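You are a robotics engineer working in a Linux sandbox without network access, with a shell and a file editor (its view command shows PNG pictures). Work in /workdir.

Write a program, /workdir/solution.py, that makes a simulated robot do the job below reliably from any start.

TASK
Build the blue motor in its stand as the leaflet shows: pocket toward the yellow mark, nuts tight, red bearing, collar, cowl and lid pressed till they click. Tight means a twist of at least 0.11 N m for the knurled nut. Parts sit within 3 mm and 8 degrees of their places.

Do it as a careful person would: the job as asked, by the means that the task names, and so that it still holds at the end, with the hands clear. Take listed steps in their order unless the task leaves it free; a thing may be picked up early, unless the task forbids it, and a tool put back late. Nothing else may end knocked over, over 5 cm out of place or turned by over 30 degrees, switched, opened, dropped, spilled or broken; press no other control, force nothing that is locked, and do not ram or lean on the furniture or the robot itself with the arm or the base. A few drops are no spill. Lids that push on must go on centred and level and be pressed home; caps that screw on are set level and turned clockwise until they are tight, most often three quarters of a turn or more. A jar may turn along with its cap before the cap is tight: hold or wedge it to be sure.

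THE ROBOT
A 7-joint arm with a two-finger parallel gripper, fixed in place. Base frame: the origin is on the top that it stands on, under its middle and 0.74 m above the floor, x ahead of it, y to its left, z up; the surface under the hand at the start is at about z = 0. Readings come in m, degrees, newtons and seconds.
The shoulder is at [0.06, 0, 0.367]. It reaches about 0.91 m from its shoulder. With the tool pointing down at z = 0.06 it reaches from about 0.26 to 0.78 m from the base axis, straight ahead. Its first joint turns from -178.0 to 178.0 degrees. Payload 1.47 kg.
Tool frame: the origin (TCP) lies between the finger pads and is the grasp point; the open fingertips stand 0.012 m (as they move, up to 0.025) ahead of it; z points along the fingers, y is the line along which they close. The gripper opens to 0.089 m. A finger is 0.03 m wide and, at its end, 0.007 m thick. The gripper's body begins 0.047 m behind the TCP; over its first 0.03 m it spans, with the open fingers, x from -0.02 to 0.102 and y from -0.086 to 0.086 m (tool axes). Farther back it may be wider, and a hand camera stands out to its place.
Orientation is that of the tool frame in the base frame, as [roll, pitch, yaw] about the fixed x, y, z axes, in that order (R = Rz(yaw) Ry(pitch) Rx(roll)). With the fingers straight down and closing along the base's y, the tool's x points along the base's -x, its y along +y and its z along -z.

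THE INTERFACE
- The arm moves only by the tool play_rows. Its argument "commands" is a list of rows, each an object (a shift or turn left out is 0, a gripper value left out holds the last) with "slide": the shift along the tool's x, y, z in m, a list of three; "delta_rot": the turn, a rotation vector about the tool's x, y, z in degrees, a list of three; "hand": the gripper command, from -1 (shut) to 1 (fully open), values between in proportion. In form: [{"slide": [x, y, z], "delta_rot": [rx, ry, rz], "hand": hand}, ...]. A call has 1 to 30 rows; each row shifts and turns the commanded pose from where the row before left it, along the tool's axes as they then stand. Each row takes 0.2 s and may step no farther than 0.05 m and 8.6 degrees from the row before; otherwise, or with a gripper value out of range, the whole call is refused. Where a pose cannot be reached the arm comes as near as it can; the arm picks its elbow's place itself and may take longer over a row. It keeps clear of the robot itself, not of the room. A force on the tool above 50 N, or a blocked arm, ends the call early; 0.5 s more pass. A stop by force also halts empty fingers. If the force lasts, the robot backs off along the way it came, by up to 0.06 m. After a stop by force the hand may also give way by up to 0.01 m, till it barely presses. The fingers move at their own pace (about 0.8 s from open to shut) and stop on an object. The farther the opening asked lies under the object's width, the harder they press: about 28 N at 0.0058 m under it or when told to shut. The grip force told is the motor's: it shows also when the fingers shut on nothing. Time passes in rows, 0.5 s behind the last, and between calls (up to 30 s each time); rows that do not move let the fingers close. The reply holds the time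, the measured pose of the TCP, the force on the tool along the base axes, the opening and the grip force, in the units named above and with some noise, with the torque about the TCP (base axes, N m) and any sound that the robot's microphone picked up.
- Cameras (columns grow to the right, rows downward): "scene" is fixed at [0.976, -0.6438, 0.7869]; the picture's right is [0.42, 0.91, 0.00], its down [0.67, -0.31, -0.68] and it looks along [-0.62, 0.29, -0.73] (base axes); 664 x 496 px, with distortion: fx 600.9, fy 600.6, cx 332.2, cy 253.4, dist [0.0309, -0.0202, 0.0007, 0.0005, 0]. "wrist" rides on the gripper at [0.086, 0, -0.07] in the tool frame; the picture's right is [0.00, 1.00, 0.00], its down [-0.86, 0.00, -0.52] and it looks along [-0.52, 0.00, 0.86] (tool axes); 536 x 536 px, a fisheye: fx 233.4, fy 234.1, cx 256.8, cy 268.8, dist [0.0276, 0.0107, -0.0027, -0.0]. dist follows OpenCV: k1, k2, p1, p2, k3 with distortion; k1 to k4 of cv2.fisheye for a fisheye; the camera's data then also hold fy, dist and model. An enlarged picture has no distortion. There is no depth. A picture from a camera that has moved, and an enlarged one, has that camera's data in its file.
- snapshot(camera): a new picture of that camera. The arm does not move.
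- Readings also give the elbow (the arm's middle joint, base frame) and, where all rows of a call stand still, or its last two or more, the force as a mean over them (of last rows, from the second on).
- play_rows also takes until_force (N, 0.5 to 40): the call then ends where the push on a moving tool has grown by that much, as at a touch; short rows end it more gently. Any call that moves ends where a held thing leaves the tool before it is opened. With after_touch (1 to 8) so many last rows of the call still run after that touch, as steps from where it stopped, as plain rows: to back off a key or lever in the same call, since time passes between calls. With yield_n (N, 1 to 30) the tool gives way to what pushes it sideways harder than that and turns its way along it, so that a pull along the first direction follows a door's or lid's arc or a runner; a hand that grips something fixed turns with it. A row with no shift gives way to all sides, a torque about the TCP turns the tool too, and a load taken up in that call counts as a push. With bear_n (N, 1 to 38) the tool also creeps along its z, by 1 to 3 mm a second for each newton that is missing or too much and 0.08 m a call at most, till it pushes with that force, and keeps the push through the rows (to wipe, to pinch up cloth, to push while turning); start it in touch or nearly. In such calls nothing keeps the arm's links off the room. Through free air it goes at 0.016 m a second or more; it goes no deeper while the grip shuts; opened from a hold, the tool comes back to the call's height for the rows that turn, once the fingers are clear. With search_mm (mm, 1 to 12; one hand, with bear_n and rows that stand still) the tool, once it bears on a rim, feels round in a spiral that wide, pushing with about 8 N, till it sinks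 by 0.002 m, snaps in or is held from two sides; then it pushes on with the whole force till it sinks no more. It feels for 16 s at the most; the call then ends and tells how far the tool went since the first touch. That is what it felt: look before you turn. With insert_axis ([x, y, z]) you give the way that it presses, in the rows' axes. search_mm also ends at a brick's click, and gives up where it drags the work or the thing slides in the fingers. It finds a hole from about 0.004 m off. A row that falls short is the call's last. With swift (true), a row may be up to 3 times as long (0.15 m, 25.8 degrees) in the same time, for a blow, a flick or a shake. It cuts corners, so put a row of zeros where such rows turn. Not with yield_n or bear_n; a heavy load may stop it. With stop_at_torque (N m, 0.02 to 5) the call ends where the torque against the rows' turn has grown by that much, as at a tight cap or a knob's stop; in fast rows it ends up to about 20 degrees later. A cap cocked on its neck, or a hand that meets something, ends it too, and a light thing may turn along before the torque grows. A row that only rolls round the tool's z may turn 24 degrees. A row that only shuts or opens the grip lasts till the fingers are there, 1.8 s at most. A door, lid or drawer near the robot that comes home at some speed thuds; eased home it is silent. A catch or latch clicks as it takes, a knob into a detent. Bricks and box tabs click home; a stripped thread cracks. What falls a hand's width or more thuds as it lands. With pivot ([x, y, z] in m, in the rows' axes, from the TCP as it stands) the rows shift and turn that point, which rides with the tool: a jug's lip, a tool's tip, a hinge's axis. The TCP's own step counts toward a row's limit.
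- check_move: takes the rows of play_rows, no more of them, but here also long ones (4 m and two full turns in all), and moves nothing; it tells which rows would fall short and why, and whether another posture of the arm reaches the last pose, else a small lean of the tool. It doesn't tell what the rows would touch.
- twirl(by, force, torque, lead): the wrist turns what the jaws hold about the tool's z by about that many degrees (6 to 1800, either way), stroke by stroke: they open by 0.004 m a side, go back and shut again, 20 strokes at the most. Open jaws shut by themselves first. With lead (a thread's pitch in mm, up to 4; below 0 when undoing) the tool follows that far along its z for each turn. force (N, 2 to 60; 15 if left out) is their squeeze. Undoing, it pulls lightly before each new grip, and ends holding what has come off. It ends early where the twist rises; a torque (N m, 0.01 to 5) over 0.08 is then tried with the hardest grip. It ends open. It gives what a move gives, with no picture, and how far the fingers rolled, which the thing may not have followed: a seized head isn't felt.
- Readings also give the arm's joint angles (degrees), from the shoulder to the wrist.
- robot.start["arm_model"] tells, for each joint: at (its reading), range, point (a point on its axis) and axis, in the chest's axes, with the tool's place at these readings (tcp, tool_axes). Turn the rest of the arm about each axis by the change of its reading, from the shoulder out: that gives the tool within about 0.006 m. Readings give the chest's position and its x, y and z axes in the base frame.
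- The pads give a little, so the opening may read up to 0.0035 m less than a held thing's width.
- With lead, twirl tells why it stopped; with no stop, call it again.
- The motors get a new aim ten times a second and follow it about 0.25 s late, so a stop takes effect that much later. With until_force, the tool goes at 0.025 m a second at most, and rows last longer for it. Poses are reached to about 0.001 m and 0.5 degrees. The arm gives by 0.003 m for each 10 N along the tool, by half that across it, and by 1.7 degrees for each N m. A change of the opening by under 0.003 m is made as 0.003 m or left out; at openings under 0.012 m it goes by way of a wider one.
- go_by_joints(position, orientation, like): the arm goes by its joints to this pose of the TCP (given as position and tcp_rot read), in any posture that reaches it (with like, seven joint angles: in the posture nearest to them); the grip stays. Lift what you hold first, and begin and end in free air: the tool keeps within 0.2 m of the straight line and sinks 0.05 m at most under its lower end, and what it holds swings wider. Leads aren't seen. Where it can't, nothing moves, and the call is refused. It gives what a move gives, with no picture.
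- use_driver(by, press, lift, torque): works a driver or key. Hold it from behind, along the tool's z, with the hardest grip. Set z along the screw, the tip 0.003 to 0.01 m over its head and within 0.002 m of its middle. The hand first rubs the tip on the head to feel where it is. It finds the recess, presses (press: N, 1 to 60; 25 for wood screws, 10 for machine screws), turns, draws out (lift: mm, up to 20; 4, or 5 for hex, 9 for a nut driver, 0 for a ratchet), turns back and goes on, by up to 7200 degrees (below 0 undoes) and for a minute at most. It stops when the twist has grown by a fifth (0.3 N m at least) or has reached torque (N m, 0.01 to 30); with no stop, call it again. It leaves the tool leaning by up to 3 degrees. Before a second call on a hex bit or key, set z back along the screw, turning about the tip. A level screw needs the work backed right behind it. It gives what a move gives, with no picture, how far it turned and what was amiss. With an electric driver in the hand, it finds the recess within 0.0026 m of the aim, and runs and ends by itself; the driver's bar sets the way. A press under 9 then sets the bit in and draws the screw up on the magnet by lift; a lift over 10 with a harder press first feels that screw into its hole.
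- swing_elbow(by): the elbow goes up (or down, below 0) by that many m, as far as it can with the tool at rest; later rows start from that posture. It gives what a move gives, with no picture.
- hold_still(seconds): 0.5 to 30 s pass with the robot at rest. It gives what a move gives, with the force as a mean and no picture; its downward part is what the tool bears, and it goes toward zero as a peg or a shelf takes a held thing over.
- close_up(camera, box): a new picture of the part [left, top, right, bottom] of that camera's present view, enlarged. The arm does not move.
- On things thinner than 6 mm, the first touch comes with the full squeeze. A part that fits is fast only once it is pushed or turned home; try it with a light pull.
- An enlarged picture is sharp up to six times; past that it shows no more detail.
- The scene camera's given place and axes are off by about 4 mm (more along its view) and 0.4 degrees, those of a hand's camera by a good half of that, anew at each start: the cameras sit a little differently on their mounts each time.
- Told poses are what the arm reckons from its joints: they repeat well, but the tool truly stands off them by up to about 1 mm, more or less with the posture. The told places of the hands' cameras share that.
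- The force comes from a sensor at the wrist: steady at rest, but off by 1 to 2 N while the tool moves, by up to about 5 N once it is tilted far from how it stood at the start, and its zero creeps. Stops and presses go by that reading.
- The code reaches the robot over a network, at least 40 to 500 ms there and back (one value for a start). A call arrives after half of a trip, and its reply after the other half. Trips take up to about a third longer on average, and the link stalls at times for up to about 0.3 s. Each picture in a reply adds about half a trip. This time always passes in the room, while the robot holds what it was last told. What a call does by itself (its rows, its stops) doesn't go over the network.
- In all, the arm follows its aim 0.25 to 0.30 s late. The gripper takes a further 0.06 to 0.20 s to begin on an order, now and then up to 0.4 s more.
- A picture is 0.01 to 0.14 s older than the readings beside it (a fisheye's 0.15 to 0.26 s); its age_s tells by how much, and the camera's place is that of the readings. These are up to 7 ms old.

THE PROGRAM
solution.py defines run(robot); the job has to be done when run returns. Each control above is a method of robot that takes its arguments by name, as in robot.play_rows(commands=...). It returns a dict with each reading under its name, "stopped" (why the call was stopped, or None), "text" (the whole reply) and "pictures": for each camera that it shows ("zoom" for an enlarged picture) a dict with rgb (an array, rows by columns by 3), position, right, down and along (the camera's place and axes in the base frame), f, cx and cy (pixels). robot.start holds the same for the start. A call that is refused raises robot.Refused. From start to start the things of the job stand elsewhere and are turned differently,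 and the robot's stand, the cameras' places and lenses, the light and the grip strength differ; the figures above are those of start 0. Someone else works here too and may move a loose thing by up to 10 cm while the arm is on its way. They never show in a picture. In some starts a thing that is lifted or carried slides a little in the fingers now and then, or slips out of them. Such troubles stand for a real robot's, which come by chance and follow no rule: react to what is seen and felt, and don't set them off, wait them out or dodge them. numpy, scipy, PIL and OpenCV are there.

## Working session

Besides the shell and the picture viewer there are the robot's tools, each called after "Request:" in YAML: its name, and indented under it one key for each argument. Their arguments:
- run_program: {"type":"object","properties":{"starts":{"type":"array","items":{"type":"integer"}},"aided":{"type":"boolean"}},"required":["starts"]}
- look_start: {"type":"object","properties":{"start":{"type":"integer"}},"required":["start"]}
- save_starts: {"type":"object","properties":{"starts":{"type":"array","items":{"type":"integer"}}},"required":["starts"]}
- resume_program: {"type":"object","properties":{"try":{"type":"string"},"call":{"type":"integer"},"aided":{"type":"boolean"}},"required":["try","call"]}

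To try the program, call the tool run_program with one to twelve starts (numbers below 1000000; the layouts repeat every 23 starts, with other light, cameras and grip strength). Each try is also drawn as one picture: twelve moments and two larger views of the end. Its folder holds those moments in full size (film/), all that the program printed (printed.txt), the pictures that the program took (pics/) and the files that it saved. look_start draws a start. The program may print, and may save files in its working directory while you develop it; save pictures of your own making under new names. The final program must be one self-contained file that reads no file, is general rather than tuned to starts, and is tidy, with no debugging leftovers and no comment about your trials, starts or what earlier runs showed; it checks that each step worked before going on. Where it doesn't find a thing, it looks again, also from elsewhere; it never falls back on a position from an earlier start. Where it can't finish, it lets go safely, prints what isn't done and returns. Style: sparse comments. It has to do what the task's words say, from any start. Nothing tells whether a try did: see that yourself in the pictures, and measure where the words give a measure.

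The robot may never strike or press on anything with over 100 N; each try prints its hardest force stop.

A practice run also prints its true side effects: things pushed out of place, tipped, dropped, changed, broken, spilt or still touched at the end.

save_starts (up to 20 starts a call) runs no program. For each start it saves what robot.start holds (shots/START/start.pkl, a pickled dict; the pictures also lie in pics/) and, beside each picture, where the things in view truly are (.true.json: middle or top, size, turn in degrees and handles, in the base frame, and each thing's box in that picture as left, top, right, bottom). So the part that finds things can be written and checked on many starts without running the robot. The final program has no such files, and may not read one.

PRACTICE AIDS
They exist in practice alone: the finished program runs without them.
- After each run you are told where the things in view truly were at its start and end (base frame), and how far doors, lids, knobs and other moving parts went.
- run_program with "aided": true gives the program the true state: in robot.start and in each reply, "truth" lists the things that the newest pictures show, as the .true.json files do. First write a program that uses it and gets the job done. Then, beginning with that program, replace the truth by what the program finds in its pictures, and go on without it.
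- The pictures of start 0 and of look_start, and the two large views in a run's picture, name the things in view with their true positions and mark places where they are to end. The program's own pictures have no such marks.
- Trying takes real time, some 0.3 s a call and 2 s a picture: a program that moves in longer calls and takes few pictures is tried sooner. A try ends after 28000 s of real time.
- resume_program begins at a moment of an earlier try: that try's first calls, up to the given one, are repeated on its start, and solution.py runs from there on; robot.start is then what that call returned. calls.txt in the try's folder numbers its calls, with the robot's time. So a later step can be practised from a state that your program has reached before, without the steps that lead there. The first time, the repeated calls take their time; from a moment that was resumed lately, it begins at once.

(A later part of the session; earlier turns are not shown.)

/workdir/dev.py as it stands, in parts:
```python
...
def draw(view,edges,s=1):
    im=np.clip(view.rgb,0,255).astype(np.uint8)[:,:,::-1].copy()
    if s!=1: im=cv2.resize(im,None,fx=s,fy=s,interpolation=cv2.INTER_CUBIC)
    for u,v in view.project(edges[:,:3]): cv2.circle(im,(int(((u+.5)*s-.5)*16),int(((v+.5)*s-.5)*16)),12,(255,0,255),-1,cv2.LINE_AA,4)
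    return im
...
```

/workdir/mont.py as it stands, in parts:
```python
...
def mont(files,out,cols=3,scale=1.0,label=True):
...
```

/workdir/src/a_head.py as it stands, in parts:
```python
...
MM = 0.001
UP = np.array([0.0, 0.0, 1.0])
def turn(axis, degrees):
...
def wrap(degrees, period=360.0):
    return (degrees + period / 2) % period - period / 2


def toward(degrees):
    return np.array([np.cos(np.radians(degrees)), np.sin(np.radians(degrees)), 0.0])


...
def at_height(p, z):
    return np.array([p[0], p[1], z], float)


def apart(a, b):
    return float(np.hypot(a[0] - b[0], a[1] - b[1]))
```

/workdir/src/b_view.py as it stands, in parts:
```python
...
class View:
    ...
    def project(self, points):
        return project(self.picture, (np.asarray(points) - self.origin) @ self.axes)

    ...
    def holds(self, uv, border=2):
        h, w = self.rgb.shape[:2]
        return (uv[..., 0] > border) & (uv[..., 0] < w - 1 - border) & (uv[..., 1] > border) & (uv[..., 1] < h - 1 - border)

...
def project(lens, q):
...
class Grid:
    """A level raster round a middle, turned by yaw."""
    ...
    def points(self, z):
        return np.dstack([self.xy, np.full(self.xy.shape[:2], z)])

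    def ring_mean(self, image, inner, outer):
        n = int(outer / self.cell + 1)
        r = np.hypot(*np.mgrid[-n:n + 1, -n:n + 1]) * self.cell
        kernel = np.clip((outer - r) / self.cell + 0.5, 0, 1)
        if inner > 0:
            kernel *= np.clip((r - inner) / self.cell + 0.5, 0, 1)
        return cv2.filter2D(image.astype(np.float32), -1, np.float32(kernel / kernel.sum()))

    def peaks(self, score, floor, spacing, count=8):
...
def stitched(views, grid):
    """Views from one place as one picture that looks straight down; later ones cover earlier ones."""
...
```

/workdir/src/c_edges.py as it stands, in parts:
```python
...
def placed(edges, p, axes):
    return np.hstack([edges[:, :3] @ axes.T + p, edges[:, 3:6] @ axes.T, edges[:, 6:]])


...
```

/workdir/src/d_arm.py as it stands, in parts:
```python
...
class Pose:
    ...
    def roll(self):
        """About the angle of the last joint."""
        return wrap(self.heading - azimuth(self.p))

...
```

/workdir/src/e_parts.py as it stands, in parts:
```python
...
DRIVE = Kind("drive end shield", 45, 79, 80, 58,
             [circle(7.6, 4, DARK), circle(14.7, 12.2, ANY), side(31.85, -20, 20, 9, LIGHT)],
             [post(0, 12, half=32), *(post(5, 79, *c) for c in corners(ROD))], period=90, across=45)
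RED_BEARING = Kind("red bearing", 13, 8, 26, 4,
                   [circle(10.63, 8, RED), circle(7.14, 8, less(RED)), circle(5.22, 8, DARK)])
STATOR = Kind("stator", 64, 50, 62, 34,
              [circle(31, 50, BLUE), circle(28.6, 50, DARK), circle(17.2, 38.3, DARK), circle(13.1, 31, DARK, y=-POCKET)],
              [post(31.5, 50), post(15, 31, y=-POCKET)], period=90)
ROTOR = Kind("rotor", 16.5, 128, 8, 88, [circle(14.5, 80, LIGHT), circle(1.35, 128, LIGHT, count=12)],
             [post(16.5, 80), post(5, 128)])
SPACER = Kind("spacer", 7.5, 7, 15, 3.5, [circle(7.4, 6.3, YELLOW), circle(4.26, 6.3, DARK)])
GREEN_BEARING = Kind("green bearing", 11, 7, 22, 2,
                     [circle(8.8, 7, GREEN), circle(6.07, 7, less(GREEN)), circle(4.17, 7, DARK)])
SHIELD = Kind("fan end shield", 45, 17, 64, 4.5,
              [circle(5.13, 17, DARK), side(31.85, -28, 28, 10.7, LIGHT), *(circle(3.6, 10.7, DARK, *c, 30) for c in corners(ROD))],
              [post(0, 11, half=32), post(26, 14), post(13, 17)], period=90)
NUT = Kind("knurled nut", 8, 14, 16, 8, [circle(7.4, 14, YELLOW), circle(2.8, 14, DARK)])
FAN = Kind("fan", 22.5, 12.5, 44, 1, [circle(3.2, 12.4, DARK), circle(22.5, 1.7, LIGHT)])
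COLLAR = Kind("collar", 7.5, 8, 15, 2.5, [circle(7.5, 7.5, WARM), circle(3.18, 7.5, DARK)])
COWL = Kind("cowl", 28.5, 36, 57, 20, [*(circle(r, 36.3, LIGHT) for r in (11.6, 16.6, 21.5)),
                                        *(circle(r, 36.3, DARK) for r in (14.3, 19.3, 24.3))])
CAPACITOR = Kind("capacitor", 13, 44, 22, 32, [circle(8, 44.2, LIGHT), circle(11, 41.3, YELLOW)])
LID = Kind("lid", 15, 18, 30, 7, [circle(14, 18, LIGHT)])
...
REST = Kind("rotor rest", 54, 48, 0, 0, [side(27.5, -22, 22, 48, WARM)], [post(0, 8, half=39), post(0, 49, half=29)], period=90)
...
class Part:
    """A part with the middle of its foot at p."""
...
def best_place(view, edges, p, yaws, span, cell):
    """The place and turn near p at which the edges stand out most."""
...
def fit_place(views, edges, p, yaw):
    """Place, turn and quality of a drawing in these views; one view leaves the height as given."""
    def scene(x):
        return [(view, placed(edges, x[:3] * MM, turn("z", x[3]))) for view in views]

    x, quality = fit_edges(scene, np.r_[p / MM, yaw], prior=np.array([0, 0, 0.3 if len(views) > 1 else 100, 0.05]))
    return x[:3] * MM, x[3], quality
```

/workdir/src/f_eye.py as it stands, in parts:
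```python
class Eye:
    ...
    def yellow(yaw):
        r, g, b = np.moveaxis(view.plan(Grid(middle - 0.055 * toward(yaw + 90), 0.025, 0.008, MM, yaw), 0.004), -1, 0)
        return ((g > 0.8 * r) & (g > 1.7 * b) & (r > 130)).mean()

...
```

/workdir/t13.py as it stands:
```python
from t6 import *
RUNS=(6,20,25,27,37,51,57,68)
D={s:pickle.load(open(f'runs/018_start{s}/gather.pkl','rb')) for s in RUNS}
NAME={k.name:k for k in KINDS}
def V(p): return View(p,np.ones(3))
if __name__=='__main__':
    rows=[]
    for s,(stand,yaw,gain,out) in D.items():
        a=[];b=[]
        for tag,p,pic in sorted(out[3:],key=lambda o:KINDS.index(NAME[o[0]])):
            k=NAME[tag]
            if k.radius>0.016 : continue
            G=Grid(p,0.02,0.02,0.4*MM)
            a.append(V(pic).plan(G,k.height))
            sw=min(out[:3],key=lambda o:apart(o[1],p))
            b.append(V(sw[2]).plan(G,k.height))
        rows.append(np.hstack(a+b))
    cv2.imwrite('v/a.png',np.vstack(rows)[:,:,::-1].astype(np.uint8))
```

View /workdir/v/a.png

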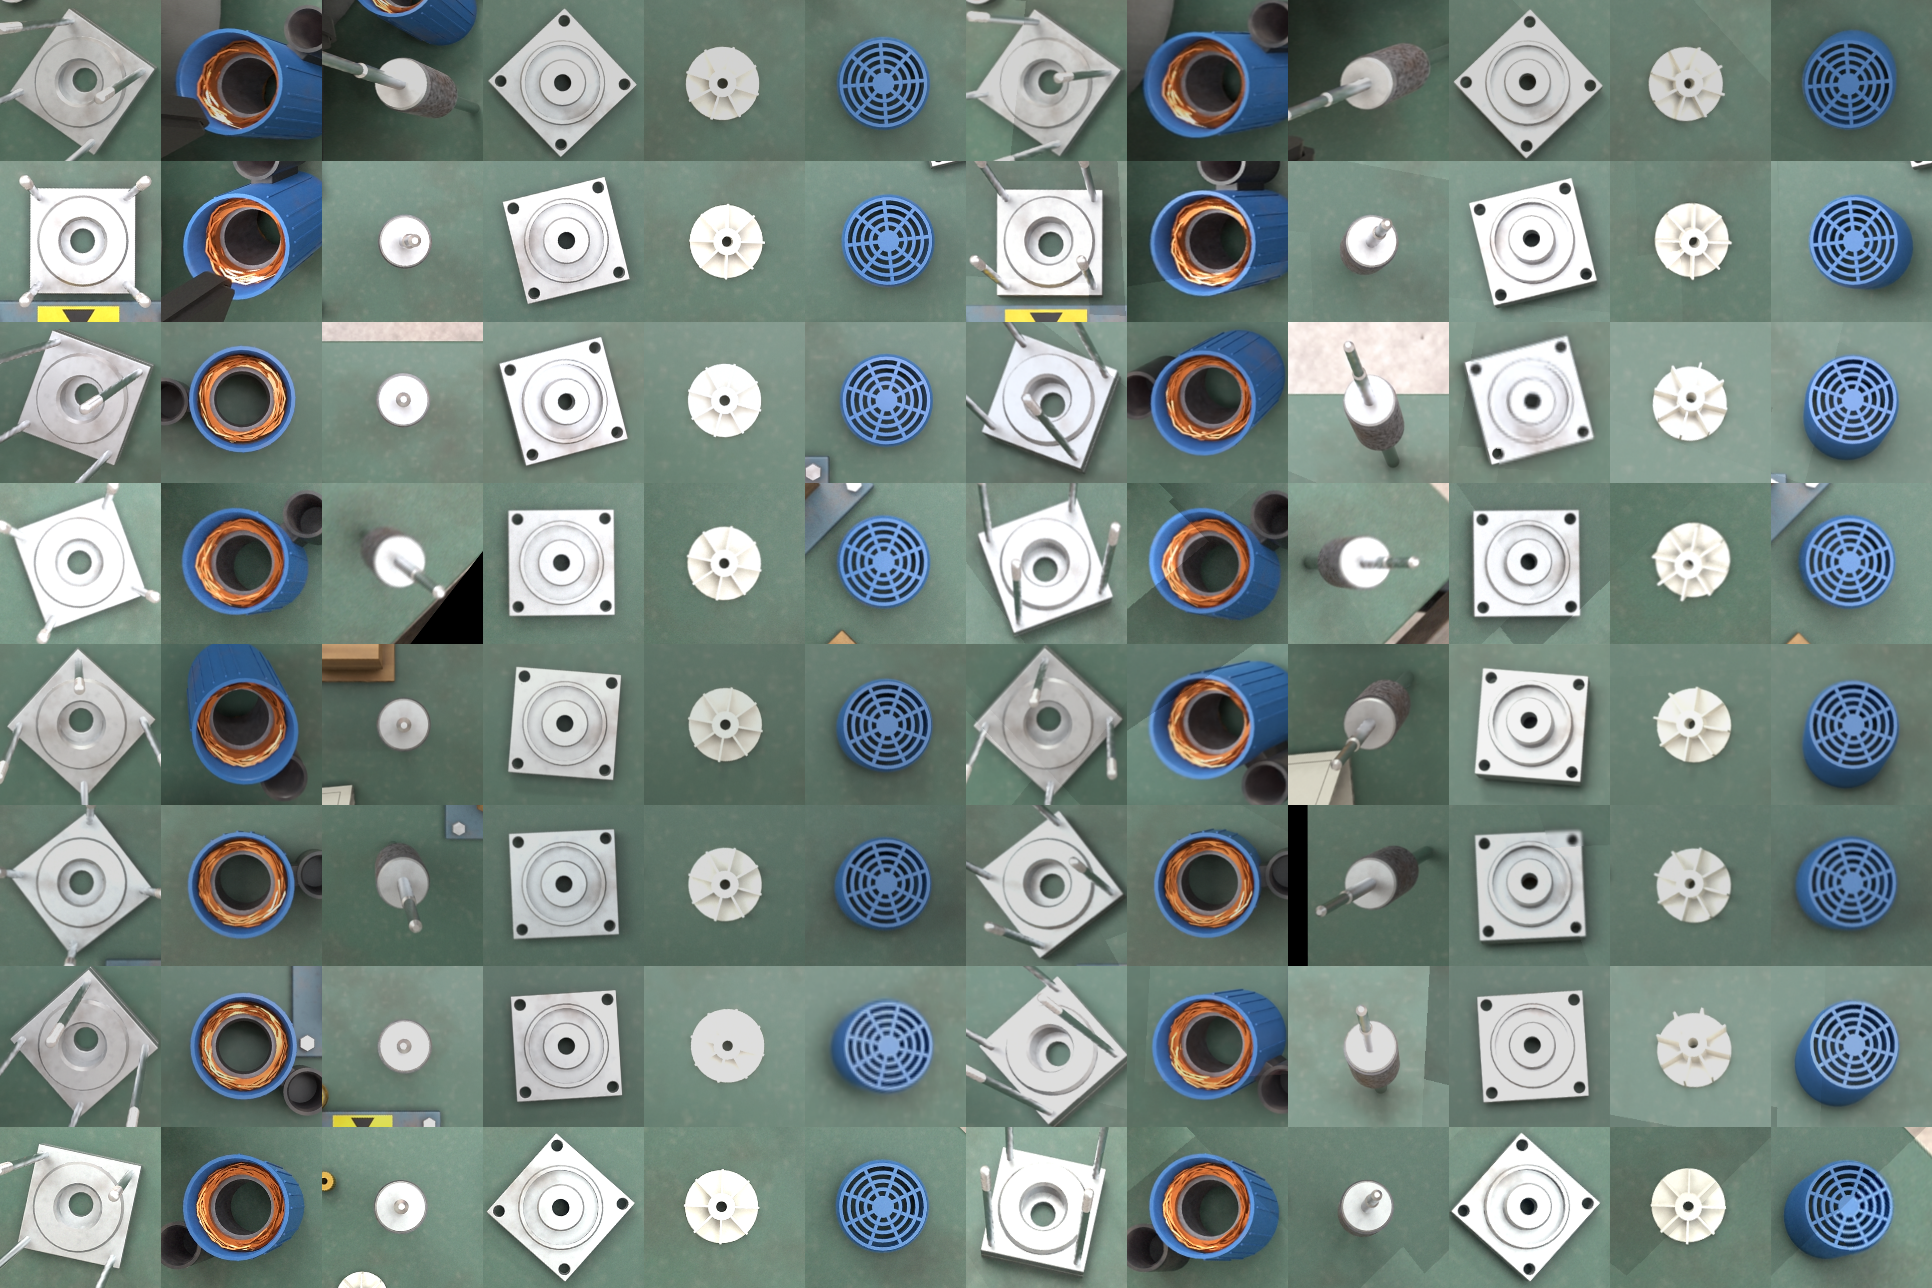

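```bash
cd /workdir && cat > src/h_find.py <<'E'
# What each part looks like from above: colour, height, inner and outer radius (mm), and whether the colour is there.
LOOKS = {
    DRIVE: [("white", 12, 16, 25, 1), ("white", 9, 28, 31, 1), ("white", 4, 0, 6, 0), ("white", 9, 48, 54, 0)],
    RED_BEARING: [("red", 8, 7.8, 10, 1), ("red", 8, 0, 5, 0), ("red", 8, 12.5, 16, 0)],
    STATOR: [("orange", 44, 20, 24, 1), ("blue", 50, 28.5, 31, 1), ("orange", 44, 0, 12, 0)],
    ROTOR: [("white", 80, 5, 13.5, 1), ("white", 80, 17, 21, 0), ("white", 80, 15.5, 17, 0)],
    SPACER: [("brass", 7, 5, 6.8, 1), ("brass", 7, 0, 2.5, 0), ("brass", 7, 3, 3.8, 0), ("brass", 7, 9, 12, 0)],
    GREEN_BEARING: [("green", 7, 6.8, 8.1, 1), ("green", 7, 0, 4, 0), ("green", 7, 10, 14, 0), ("white", 7, 9.4, 10.4, 1)],
    SHIELD: [("white", 13, 7, 31, 1), ("white", 17, 0, 4, 0), ("white", 17, 5.5, 7, 1), ("white", 11, 48, 54, 0)],
    NUT: [("brass", 14, 4.5, 6.8, 1), ("brass", 14, 3.3, 4.2, 1), ("brass", 14, 0, 2, 0), ("brass", 14, 9, 12, 0)],
    FAN: [("white", 8, 5, 15, 1), ("white", 2, 17, 21, 1), ("white", 12, 0, 2.5, 0), ("white", 2, 26, 30, 0)],
    COLLAR: [("orange", 8, 4.2, 6.8, 1), ("brass", 8, 0, 2, 0), ("orange", 8, 10, 13, 0)],
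    COWL: [("blue", 36, 0, 6, 1), ("blue", 36, 24.5, 27, 1), ("blue", 36, 33, 38, 0)],
    CAPACITOR: [("brass", 44, 0, 2.5, 1), ("brass", 44, 3, 9.5, 1), ("brass", 44, 13.5, 17, 0), ("white", 44, 9.3, 10.5, 0)],
    LID: [("grey", 18, 0, 12.5, 1), ("grey", 18, 18, 22, 0)],
    REST: [("wood", 48, 10, 26, 1), ("wood", 8, 60, 68, 0)],
}
LEAFLET_HALF = 0.212


def ramp(x, low, high):
    return np.clip((x - low) / (high - low), 0, 1)


def colours(rgb):
    """How much each pixel is of each colour. Glare bleaches brass and shifts orange toward yellow."""
    hue, saturation, value = np.moveaxis(cv2.cvtColor(rgb, cv2.COLOR_RGB2HSV), -1, 0)

    def tint(middle, spread):
        return ramp(np.abs(wrap(hue - middle)), spread + 5, spread)

    reddish = ramp(hue + 20 * np.minimum(saturation, 0.65), 53, 50) * tint(30, 16)
    bench = tint(144, 35) * ramp(saturation, 0.06, 0.11) * ramp(saturation, 0.42, 0.34)
    white = ramp(saturation, 0.22, 0.14) * ramp(value, 135, 160) * (1 - bench)
    return {"red": tint(0, 12) * ramp(saturation, 0.15, 0.3),
            "orange": reddish * ramp(saturation, 0.2, 0.3) * ramp(value, 70, 110),
            "brass": np.maximum(tint(52, 18) * ramp(value, 130, 160) * (1 - 0.7 * reddish), white),
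            "wood": tint(33, 10) * ramp(saturation, 0.2, 0.3) * ramp(value, 70, 100),
            "green": tint(142, 14) * ramp(saturation, 0.2, 0.3) * ramp(value, 125, 150),
            "blue": tint(214, 12) * ramp(saturation, 0.22, 0.34),
            "grey": ramp(saturation, 0.12, 0.07) * ramp(value, 175, 155) * ramp(value, 45, 60),
            "white": white, "bench": bench}


def likeness(view, grid, kinds):
    """For each kind, how well its look fits at each cell of the grid."""
    shares = colours(view.rgb)
    pixels = cache(lambda z: np.clip(view.project(grid.points(z * MM)), -9, 1e4).astype(np.float32))
    plan = cache(lambda colour, z: cv2.remap(shares[colour].astype(np.float32), pixels(z), None, cv2.INTER_LINEAR))
    scores = {}
    for kind in kinds:
        scores[kind] = view.holds(pixels(LOOKS[kind][0][1]), 8).astype(np.float32)
        for colour, z, inner, outer, there in LOOKS[kind]:
            share = grid.ring_mean(plan(colour, z), inner * MM, outer * MM)
            scores[kind] *= share if there else 1 - share
    return scores


def sight(view, kind, p, span=2 * MM):
    """The part of this kind that fits best at p, and the quality of the fit."""
    yaws = np.arange(0, 360 if kind is STATOR else kind.period or 1, 3)
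    if kind.period:
        p, _ = best_place(view, kind.edges, p, yaws[::3], span + (10 if kind is REST else 2) * MM, 1.5 * MM)
    p, yaw, quality = fit_place([view], kind.edges, *best_place(view, kind.edges, p, yaws, span, 0.75 * MM))
    return Part(kind, at_height(p, 0), yaw), quality


def spot_parts(view, grid, allowed, kinds):
    """Scores and parts that may stand in this view."""
    found = []
    for kind, score in likeness(view, grid, kinds).items():
        for like, xy in grid.peaks(score * allowed, 0.1, max(0.012, 0.7 * kind.radius), 6 if kind is NUT else 3):
            part, quality = sight(view, kind, at_height(xy, 0))
            found.append((np.sqrt(like) * quality, part, like, quality))
    return found


def find_leaflet(view, stand, yaw):
    """The middle of the leaflet's foot, its turn, and how much of the foot shows."""
    def foot(yaw):
        grid = Grid(middle, 0.32, 0.07, 2 * MM, yaw)
        shares = colours(view.plan(grid, 0.0))
        step = np.roll(shares["white"], -1, 0) * np.roll(shares["bench"], 2, 0) * np.roll(shares["bench"], 5, 0)
        score = cv2.blur(np.float32(step), (round(2 * LEAFLET_HALF / grid.cell), 1), borderType=cv2.BORDER_CONSTANT)
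        return *grid.peaks(score[:], -1, 0.1, 1)[0], yaw

    middle = stand + 0.23 * toward(yaw + 90)
    share, xy, yaw = max((foot(a) for a in yaw + np.arange(-14, 14.1, 0.5)), key=lambda fit: fit[0])
    return at_height(xy, 0), yaw, share
E
cat > t15.py <<'E'
from t13 import *
import time
from multiprocessing import Pool
def one(s):
    stand,yaw,gain,out=D[s]; t=time.time()
    sw=[V(o[2]) for o in out[:3]]
    plan=stitched([sw[0],sw[2],sw[1]],Grid(stand,0.5,0.32,MM,yaw))
    lp,ly,ls=find_leaflet(plan,stand,yaw)
    P=[Part(NAME[o[0]],o[1]) for o in out[3:]]+[Part(REST,stand+turn('z',yaw)@[0.16,0.065,0],yaw)]
    res=[]
    for j,(tag,c,pic) in enumerate(out):
        v=V(pic); G=Grid(c,0.16,0.24,MM,yaw) if j<3 else Grid(c,0.06,0.06,0.5*MM,yaw)
        pts=G.points(0); q=(pts-stand)@turn('z',yaw); l=(pts-lp)@turn('z',ly)
        ok=(np.abs(q[...,:2]).max(-1)>0.069)&((l[...,1]<0)|(np.abs(l[...,0])>LEAFLET_HALF))&(q[...,1]>-0.235)&(q[...,0]<0.47)&~((np.abs(pts[...,0])<0.137)&(np.abs(pts[...,1]-0.047)<0.173))
        F=spot_parts(v,G,ok,LOOKS); seen=set()
        for sc,p,like,ql in F:
            m=[x for x in P if x.kind is p.kind and apart(x.p,p.p)<0.006]
            n=min(P,key=lambda x:apart(x.p,p.p))
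            if m: seen.add(id(m[0]))
            res.append((s,j,p.kind.name,bool(m),sc,like,ql,n.kind.name,apart(n.p,p.p)))
        for x in P:
            g=(x.p-c)@turn('z',yaw)
            if id(x) not in seen and (abs(g[0])<0.145 if j<3 else apart(x.p,c)<0.001): res.append((s,j,x.kind.name,True,0,0,0,'',0))
    print(s,'leaflet',((lp-stand)@turn('z',yaw)*1000).round(),ly-yaw,'%.2f'%ls,'%.0fs'%(time.time()-t))
    return res
cv2.setNumThreads(1)
R=sum(Pool(2).map(one,RUNS),[])
pickle.dump(R,open('v/det.pkl','wb'))
for k in LOOKS:
    for sweep in (1,0):
        T=sorted([r for r in R if r[2]==k.name and r[3] and (r[1]<3)==sweep],key=lambda r:r[4]); F=sorted([r for r in R if r[2]==k.name and not r[3] and (r[1]<3)==sweep],key=lambda r:-r[4])
        print('%-8s'%k.name[:8],'SW' if sweep else 'top','T',' '.join('%.2f(%d.%d l%.1f)'%(r[4],r[0],r[1],r[5]) for r in T[:3]),'med %.2f'%np.median([r[4] for r in T] or [0]),' F',' '.join('%.2f(%d.%d l%.1f %s+%.0f)'%(r[4],r[0],r[1],r[5],r[7][:5],r[8]*1000) for r in F[:3]))
E
OMP_NUM_THREADS=1 python3 t15.py
```

```text
20 leaflet [-56. 248.   0.] -0.5 1.00 17s
25 leaflet [-14. 216.   0.] -7.0 1.00 15s
37 leaflet [-44. 212.   0.] -5.0 1.00 15s
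57 leaflet [ 99. 212.   0.] -5.5 1.00 14s
6 leaflet [ 64. 210.   0.] -5.5 0.97 17s
27 leaflet [  3. 244.   0.] 4.0 1.00 16s
51 leaflet [ 94. 211.   0.] 0.5 1.00 15s
68 leaflet [ 42. 212.   0.] 0.5 1.00 15s
drive en SW T 0.00(37.1 l0.0) 0.60(6.1 l0.4) 0.76(37.0 l0.7) med 0.88  F 0.59(27.2 l0.7 fan e+1) 0.56(68.1 l0.7 fan e+1) 0.54(6.2 l0.7 fan e+2)
drive en top T 0.78(25.7 l0.8) 0.84(27.5 l0.9) 0.91(57.3 l0.9) med 0.92  F 0.47(20.9 l0.8 fan e+2) 0.47(68.6 l0.8 fan e+2) 0.42(25.13 l0.7 fan e+1)
red bear SW T 0.73(57.1 l0.9) 0.85(20.1 l1.0) 0.92(51.1 l1.0) med 0.94  F 0.06(6.0 l0.2 red b+19) 0.06(20.1 l0.2 red b+18) 0.05(25.1 l0.2 red b+19)
red bear top T 0.77(6.3 l1.0) 0.81(25.15 l1.0) 0.82(20.17 l1.0) med 0.86  F 0.09(20.10 l0.2 stato+51) 0.06(27.6 l0.3 red b+17) 0.06(27.6 l0.3 red b+17)
stator   SW T 0.50(6.0 l0.8) 0.54(25.0 l0.4) 0.66(37.0 l0.9) med 0.73  F 
stator   top T 0.30(6.10 l0.3) 0.48(6.11 l0.6) 0.59(20.10 l0.7) med 0.76  F 
rotor    SW T 0.24(25.1 l0.4) 0.25(51.0 l0.6) 0.26(37.2 l0.8) med 0.33  F 0.17(51.0 l0.4 drive+22) 0.16(25.0 l0.3 drive+62) 0.16(37.0 l0.4 drive+49)
rotor    top T 0.22(68.10 l0.4) 0.32(27.8 l0.7) 0.56(6.17 l0.9) med 0.72  F 0.28(20.14 l0.8 fan+4) 0.23(68.13 l0.7 fan+26) 0.22(25.6 l0.8 fan+2)
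spacer   SW T 0.48(25.1 l0.9) 0.61(27.2 l0.9) 0.67(51.2 l0.8) med 0.71  F 0.27(68.2 l0.4 fan e+36) 0.27(6.2 l0.3 fan e+37) 0.26(20.2 l0.3 fan e+40)
spacer   top T 0.41(68.15 l1.0) 0.44(6.18 l0.6) 0.48(25.11 l0.9) med 0.55  F 0.31(68.13 l0.2 colla+2) 0.29(25.12 l0.3 fan e+37) 0.29(57.13 l0.3 fan e+39)
green be SW T 0.72(20.2 l0.8) 0.78(37.0 l0.8) 0.82(27.1 l0.9) med 0.90  F 
green be top T 0.85(68.17 l1.0) 0.89(25.10 l1.0) 0.94(27.10 l1.0) med 0.97  F 
fan end  SW T 0.64(25.2 l1.0) 0.64(51.2 l0.9) 0.84(37.2 l0.9) med 0.96  F 0.30(27.1 l0.5 drive+1) 0.30(37.0 l0.3 drive+1) 0.29(6.0 l0.5 drive+1)
fan end  top T 0.96(57.13 l0.9) 0.97(51.11 l1.0) 0.98(6.13 l1.0) med 0.98  F 0.29(27.5 l0.5 drive+1) 0.26(37.10 l0.4 drive+1) 0.24(6.7 l0.4 drive+1)
knurled  SW T 0.41(27.1 l0.9) 0.43(6.1 l0.9) 0.48(51.0 l0.9) med 0.68  F 0.34(6.1 l0.3 colla+4) 0.33(51.2 l0.4 fan e+37) 0.28(20.0 l0.2 colla+4)
knurled  top T 0.24(6.17 l0.2) 0.47(27.7 l0.8) 0.59(27.4 l1.0) med 0.81  F 0.24(25.13 l0.4 fan e+36) 0.23(20.9 l0.4 fan e+37) 0.22(20.12 l0.4 fan e+36)
fan      SW T 0.57(27.1 l0.6) 0.62(57.2 l0.8) 0.80(68.2 l1.0) med 0.82  F 0.22(68.2 l0.3 rotor+16) 0.20(25.2 l0.1 fan e+37) 0.19(27.2 l0.1 fan e+37)
fan      top T 0.81(20.14 l1.0) 0.84(27.16 l1.0) 0.88(51.14 l1.0) med 0.94  F 0.20(27.9 l0.1 fan e+37) 0.19(27.9 l0.1 fan e+38) 0.18(51.11 l0.1 fan e+36)
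collar   SW T 0.74(20.0 l0.5) 0.77(6.1 l0.7) 0.83(57.0 l0.7) med 0.95  F 0.27(25.1 l0.6 stato+41) 0.25(20.0 l0.5 stato+45) 0.25(57.1 l0.6 stato+42)
collar   top T 0.88(57.4 l1.0) 0.91(51.8 l1.0) 0.97(37.7 l1.0) med 1.00  F 0.29(20.10 l0.5 stato+47) 0.27(20.15 l0.2 knurl+2) 0.26(20.10 l0.6 stato+52)
cowl     SW T 0.00(68.2 l0.0) 0.28(57.2 l0.9) 0.29(37.2 l1.0) med 0.68  F 0.31(68.2 l0.9 cowl+7) 0.09(57.2 l0.3 cowl+12) 0.08(37.0 l0.6 stato+27)
cowl     top T 0.94(20.12 l1.0) 0.95(37.13 l1.0) 0.96(51.15 l1.0) med 0.97  F 0.09(57.12 l0.3 cowl+24) 0.09(20.10 l0.6 stato+25) 0.08(6.11 l0.6 stato+26)
capacito SW T 0.20(20.0 l0.8) 0.44(37.0 l0.8) 0.68(51.0 l0.8) med 0.79  F 0.31(20.0 l0.6 capac+27) 0.26(27.1 l0.7 capac+15) 0.24(20.1 l0.5 capac+32)
capacito top T 0.00(37.15 l0.0) 0.05(51.10 l0.2) 0.11(20.18 l0.3) med 0.97  F 0.27(57.5 l0.9 capac+14) 0.22(37.15 l0.8 capac+7) 0.16(37.17 l0.3 capac+37)
lid      SW T 0.68(57.0 l1.0) 0.87(51.1 l1.0) 0.95(27.1 l0.9) med 0.99  F 0.22(6.0 l0.6 rotor+31) 0.17(51.0 l0.5 rotor+16) 0.16(37.2 l0.6 rotor+38)
lid      top T 0.75(57.18 l1.0) 0.78(51.18 l0.6) 0.85(27.6 l0.7) med 0.97  F 0.33(6.7 l0.4 drive+1) 0.24(57.15 l0.5 stato+45) 0.22(37.10 l0.3 drive+1)
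rotor re SW T 0.00(6.1 l0.0) 0.00(20.1 l0.0) 0.00(20.2 l0.0) med 0.00  F 0.48(37.2 l0.7 rotor+33) 0.46(6.1 l0.8 rotor+20) 0.44(68.1 l0.8 rotor+20)
rotor re top T  med 0.00  F 0.50(57.16 l1.0 rotor+22) 0.48(68.15 l1.0 rotor+20) 0.45(68.10 l0.8 rotor+28)
```

```bash
cd /workdir && cat > t16.py <<'E'
from t13 import *
ims=[]
for s,j,k in [(37,15,CAPACITOR),(51,10,CAPACITOR),(20,18,CAPACITOR),(20,0,CAPACITOR),(68,2,COWL),(57,2,COWL),(68,10,ROTOR),(27,8,ROTOR),(51,0,ROTOR),(6,17,NUT),(68,15,SPACER),(27,1,NUT)]:
    stand,yaw,gain,out=D[s]; v=V(out[j][2])
    p=min((o[1] for o in out[3:] if o[0]==k.name),key=lambda p:apart(p,out[j][1]))
    q,ql=sight(v,k,p,3*MM)
    sc=np.linalg.norm(v.project(p+k.height/2*UP)-v.project(p+k.height/2*UP+[MM,0,0]))
    im=draw(v,placed(k.edges,q.p,np.eye(3)),2); u,w=(v.project(p+k.height*0.7*UP)*2).astype(int)
    h=int(2*sc*(k.radius+k.height*0.3+0.005)*1000); im=cv2.copyMakeBorder(im,h,h,h,h,0)[w:w+2*h,u:u+2*h]
    im=cv2.resize(im,(400,400),interpolation=cv2.INTER_CUBIC); cv2.putText(im,f'{s}.{j} {out[j][0][:8]} {ql:.2f}',(3,15),0,0.5,(0,255,255)); ims.append(im)
mont(ims,'v/a.png',4)
E
python3 t16.py
```

```text
Traceback (most recent call last):
  File "/workdir/t16.py", line 10, in <module>
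    im=cv2.resize(im,(400,400),interpolation=cv2.INTER_CUBIC); cv2.putText(im,f'{s}.{j} {out[j][0][:8]} {ql:.2f}',(3,15),0,0.5,(0,255,255)); ims.append(im)
cv2.error: OpenCV(4.12.0) /io/opencv/modules/imgproc/src/resize.cpp:4208: error: (-215:Assertion failed) !ssize.empty() in function 'resize'
```

View /workdir/v/a.png

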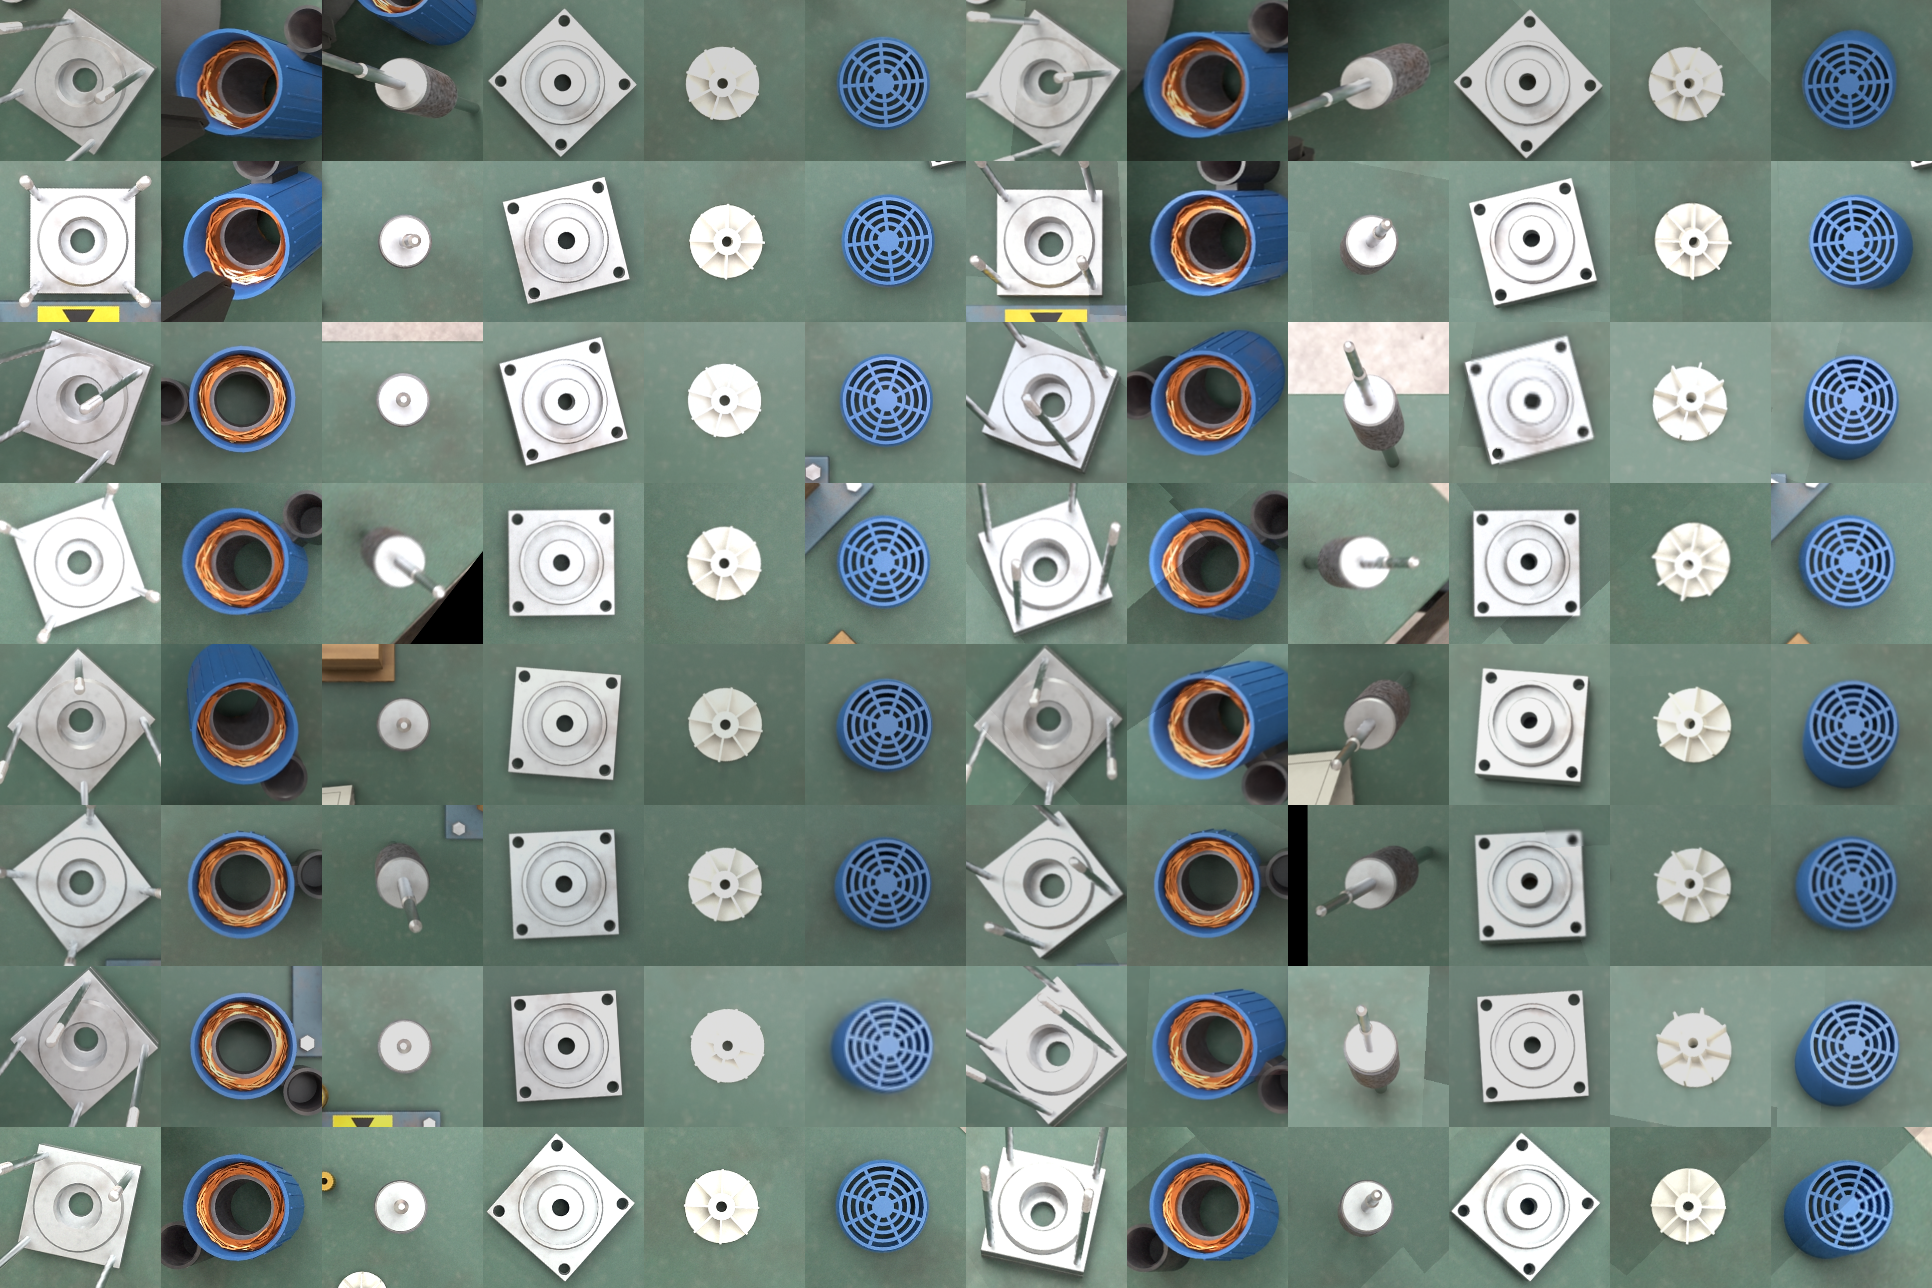

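```bash
cd /workdir && sed -i 's/u,w=(v.project(p+k.height\*0.7\*UP)\*2).astype(int)/u,w=np.clip((v.project(p+k.height*0.7*UP)*2).astype(int),0,np.array(im.shape[1::-1]))/' t16.py && python3 t16.py
```

```text
(no output)
```

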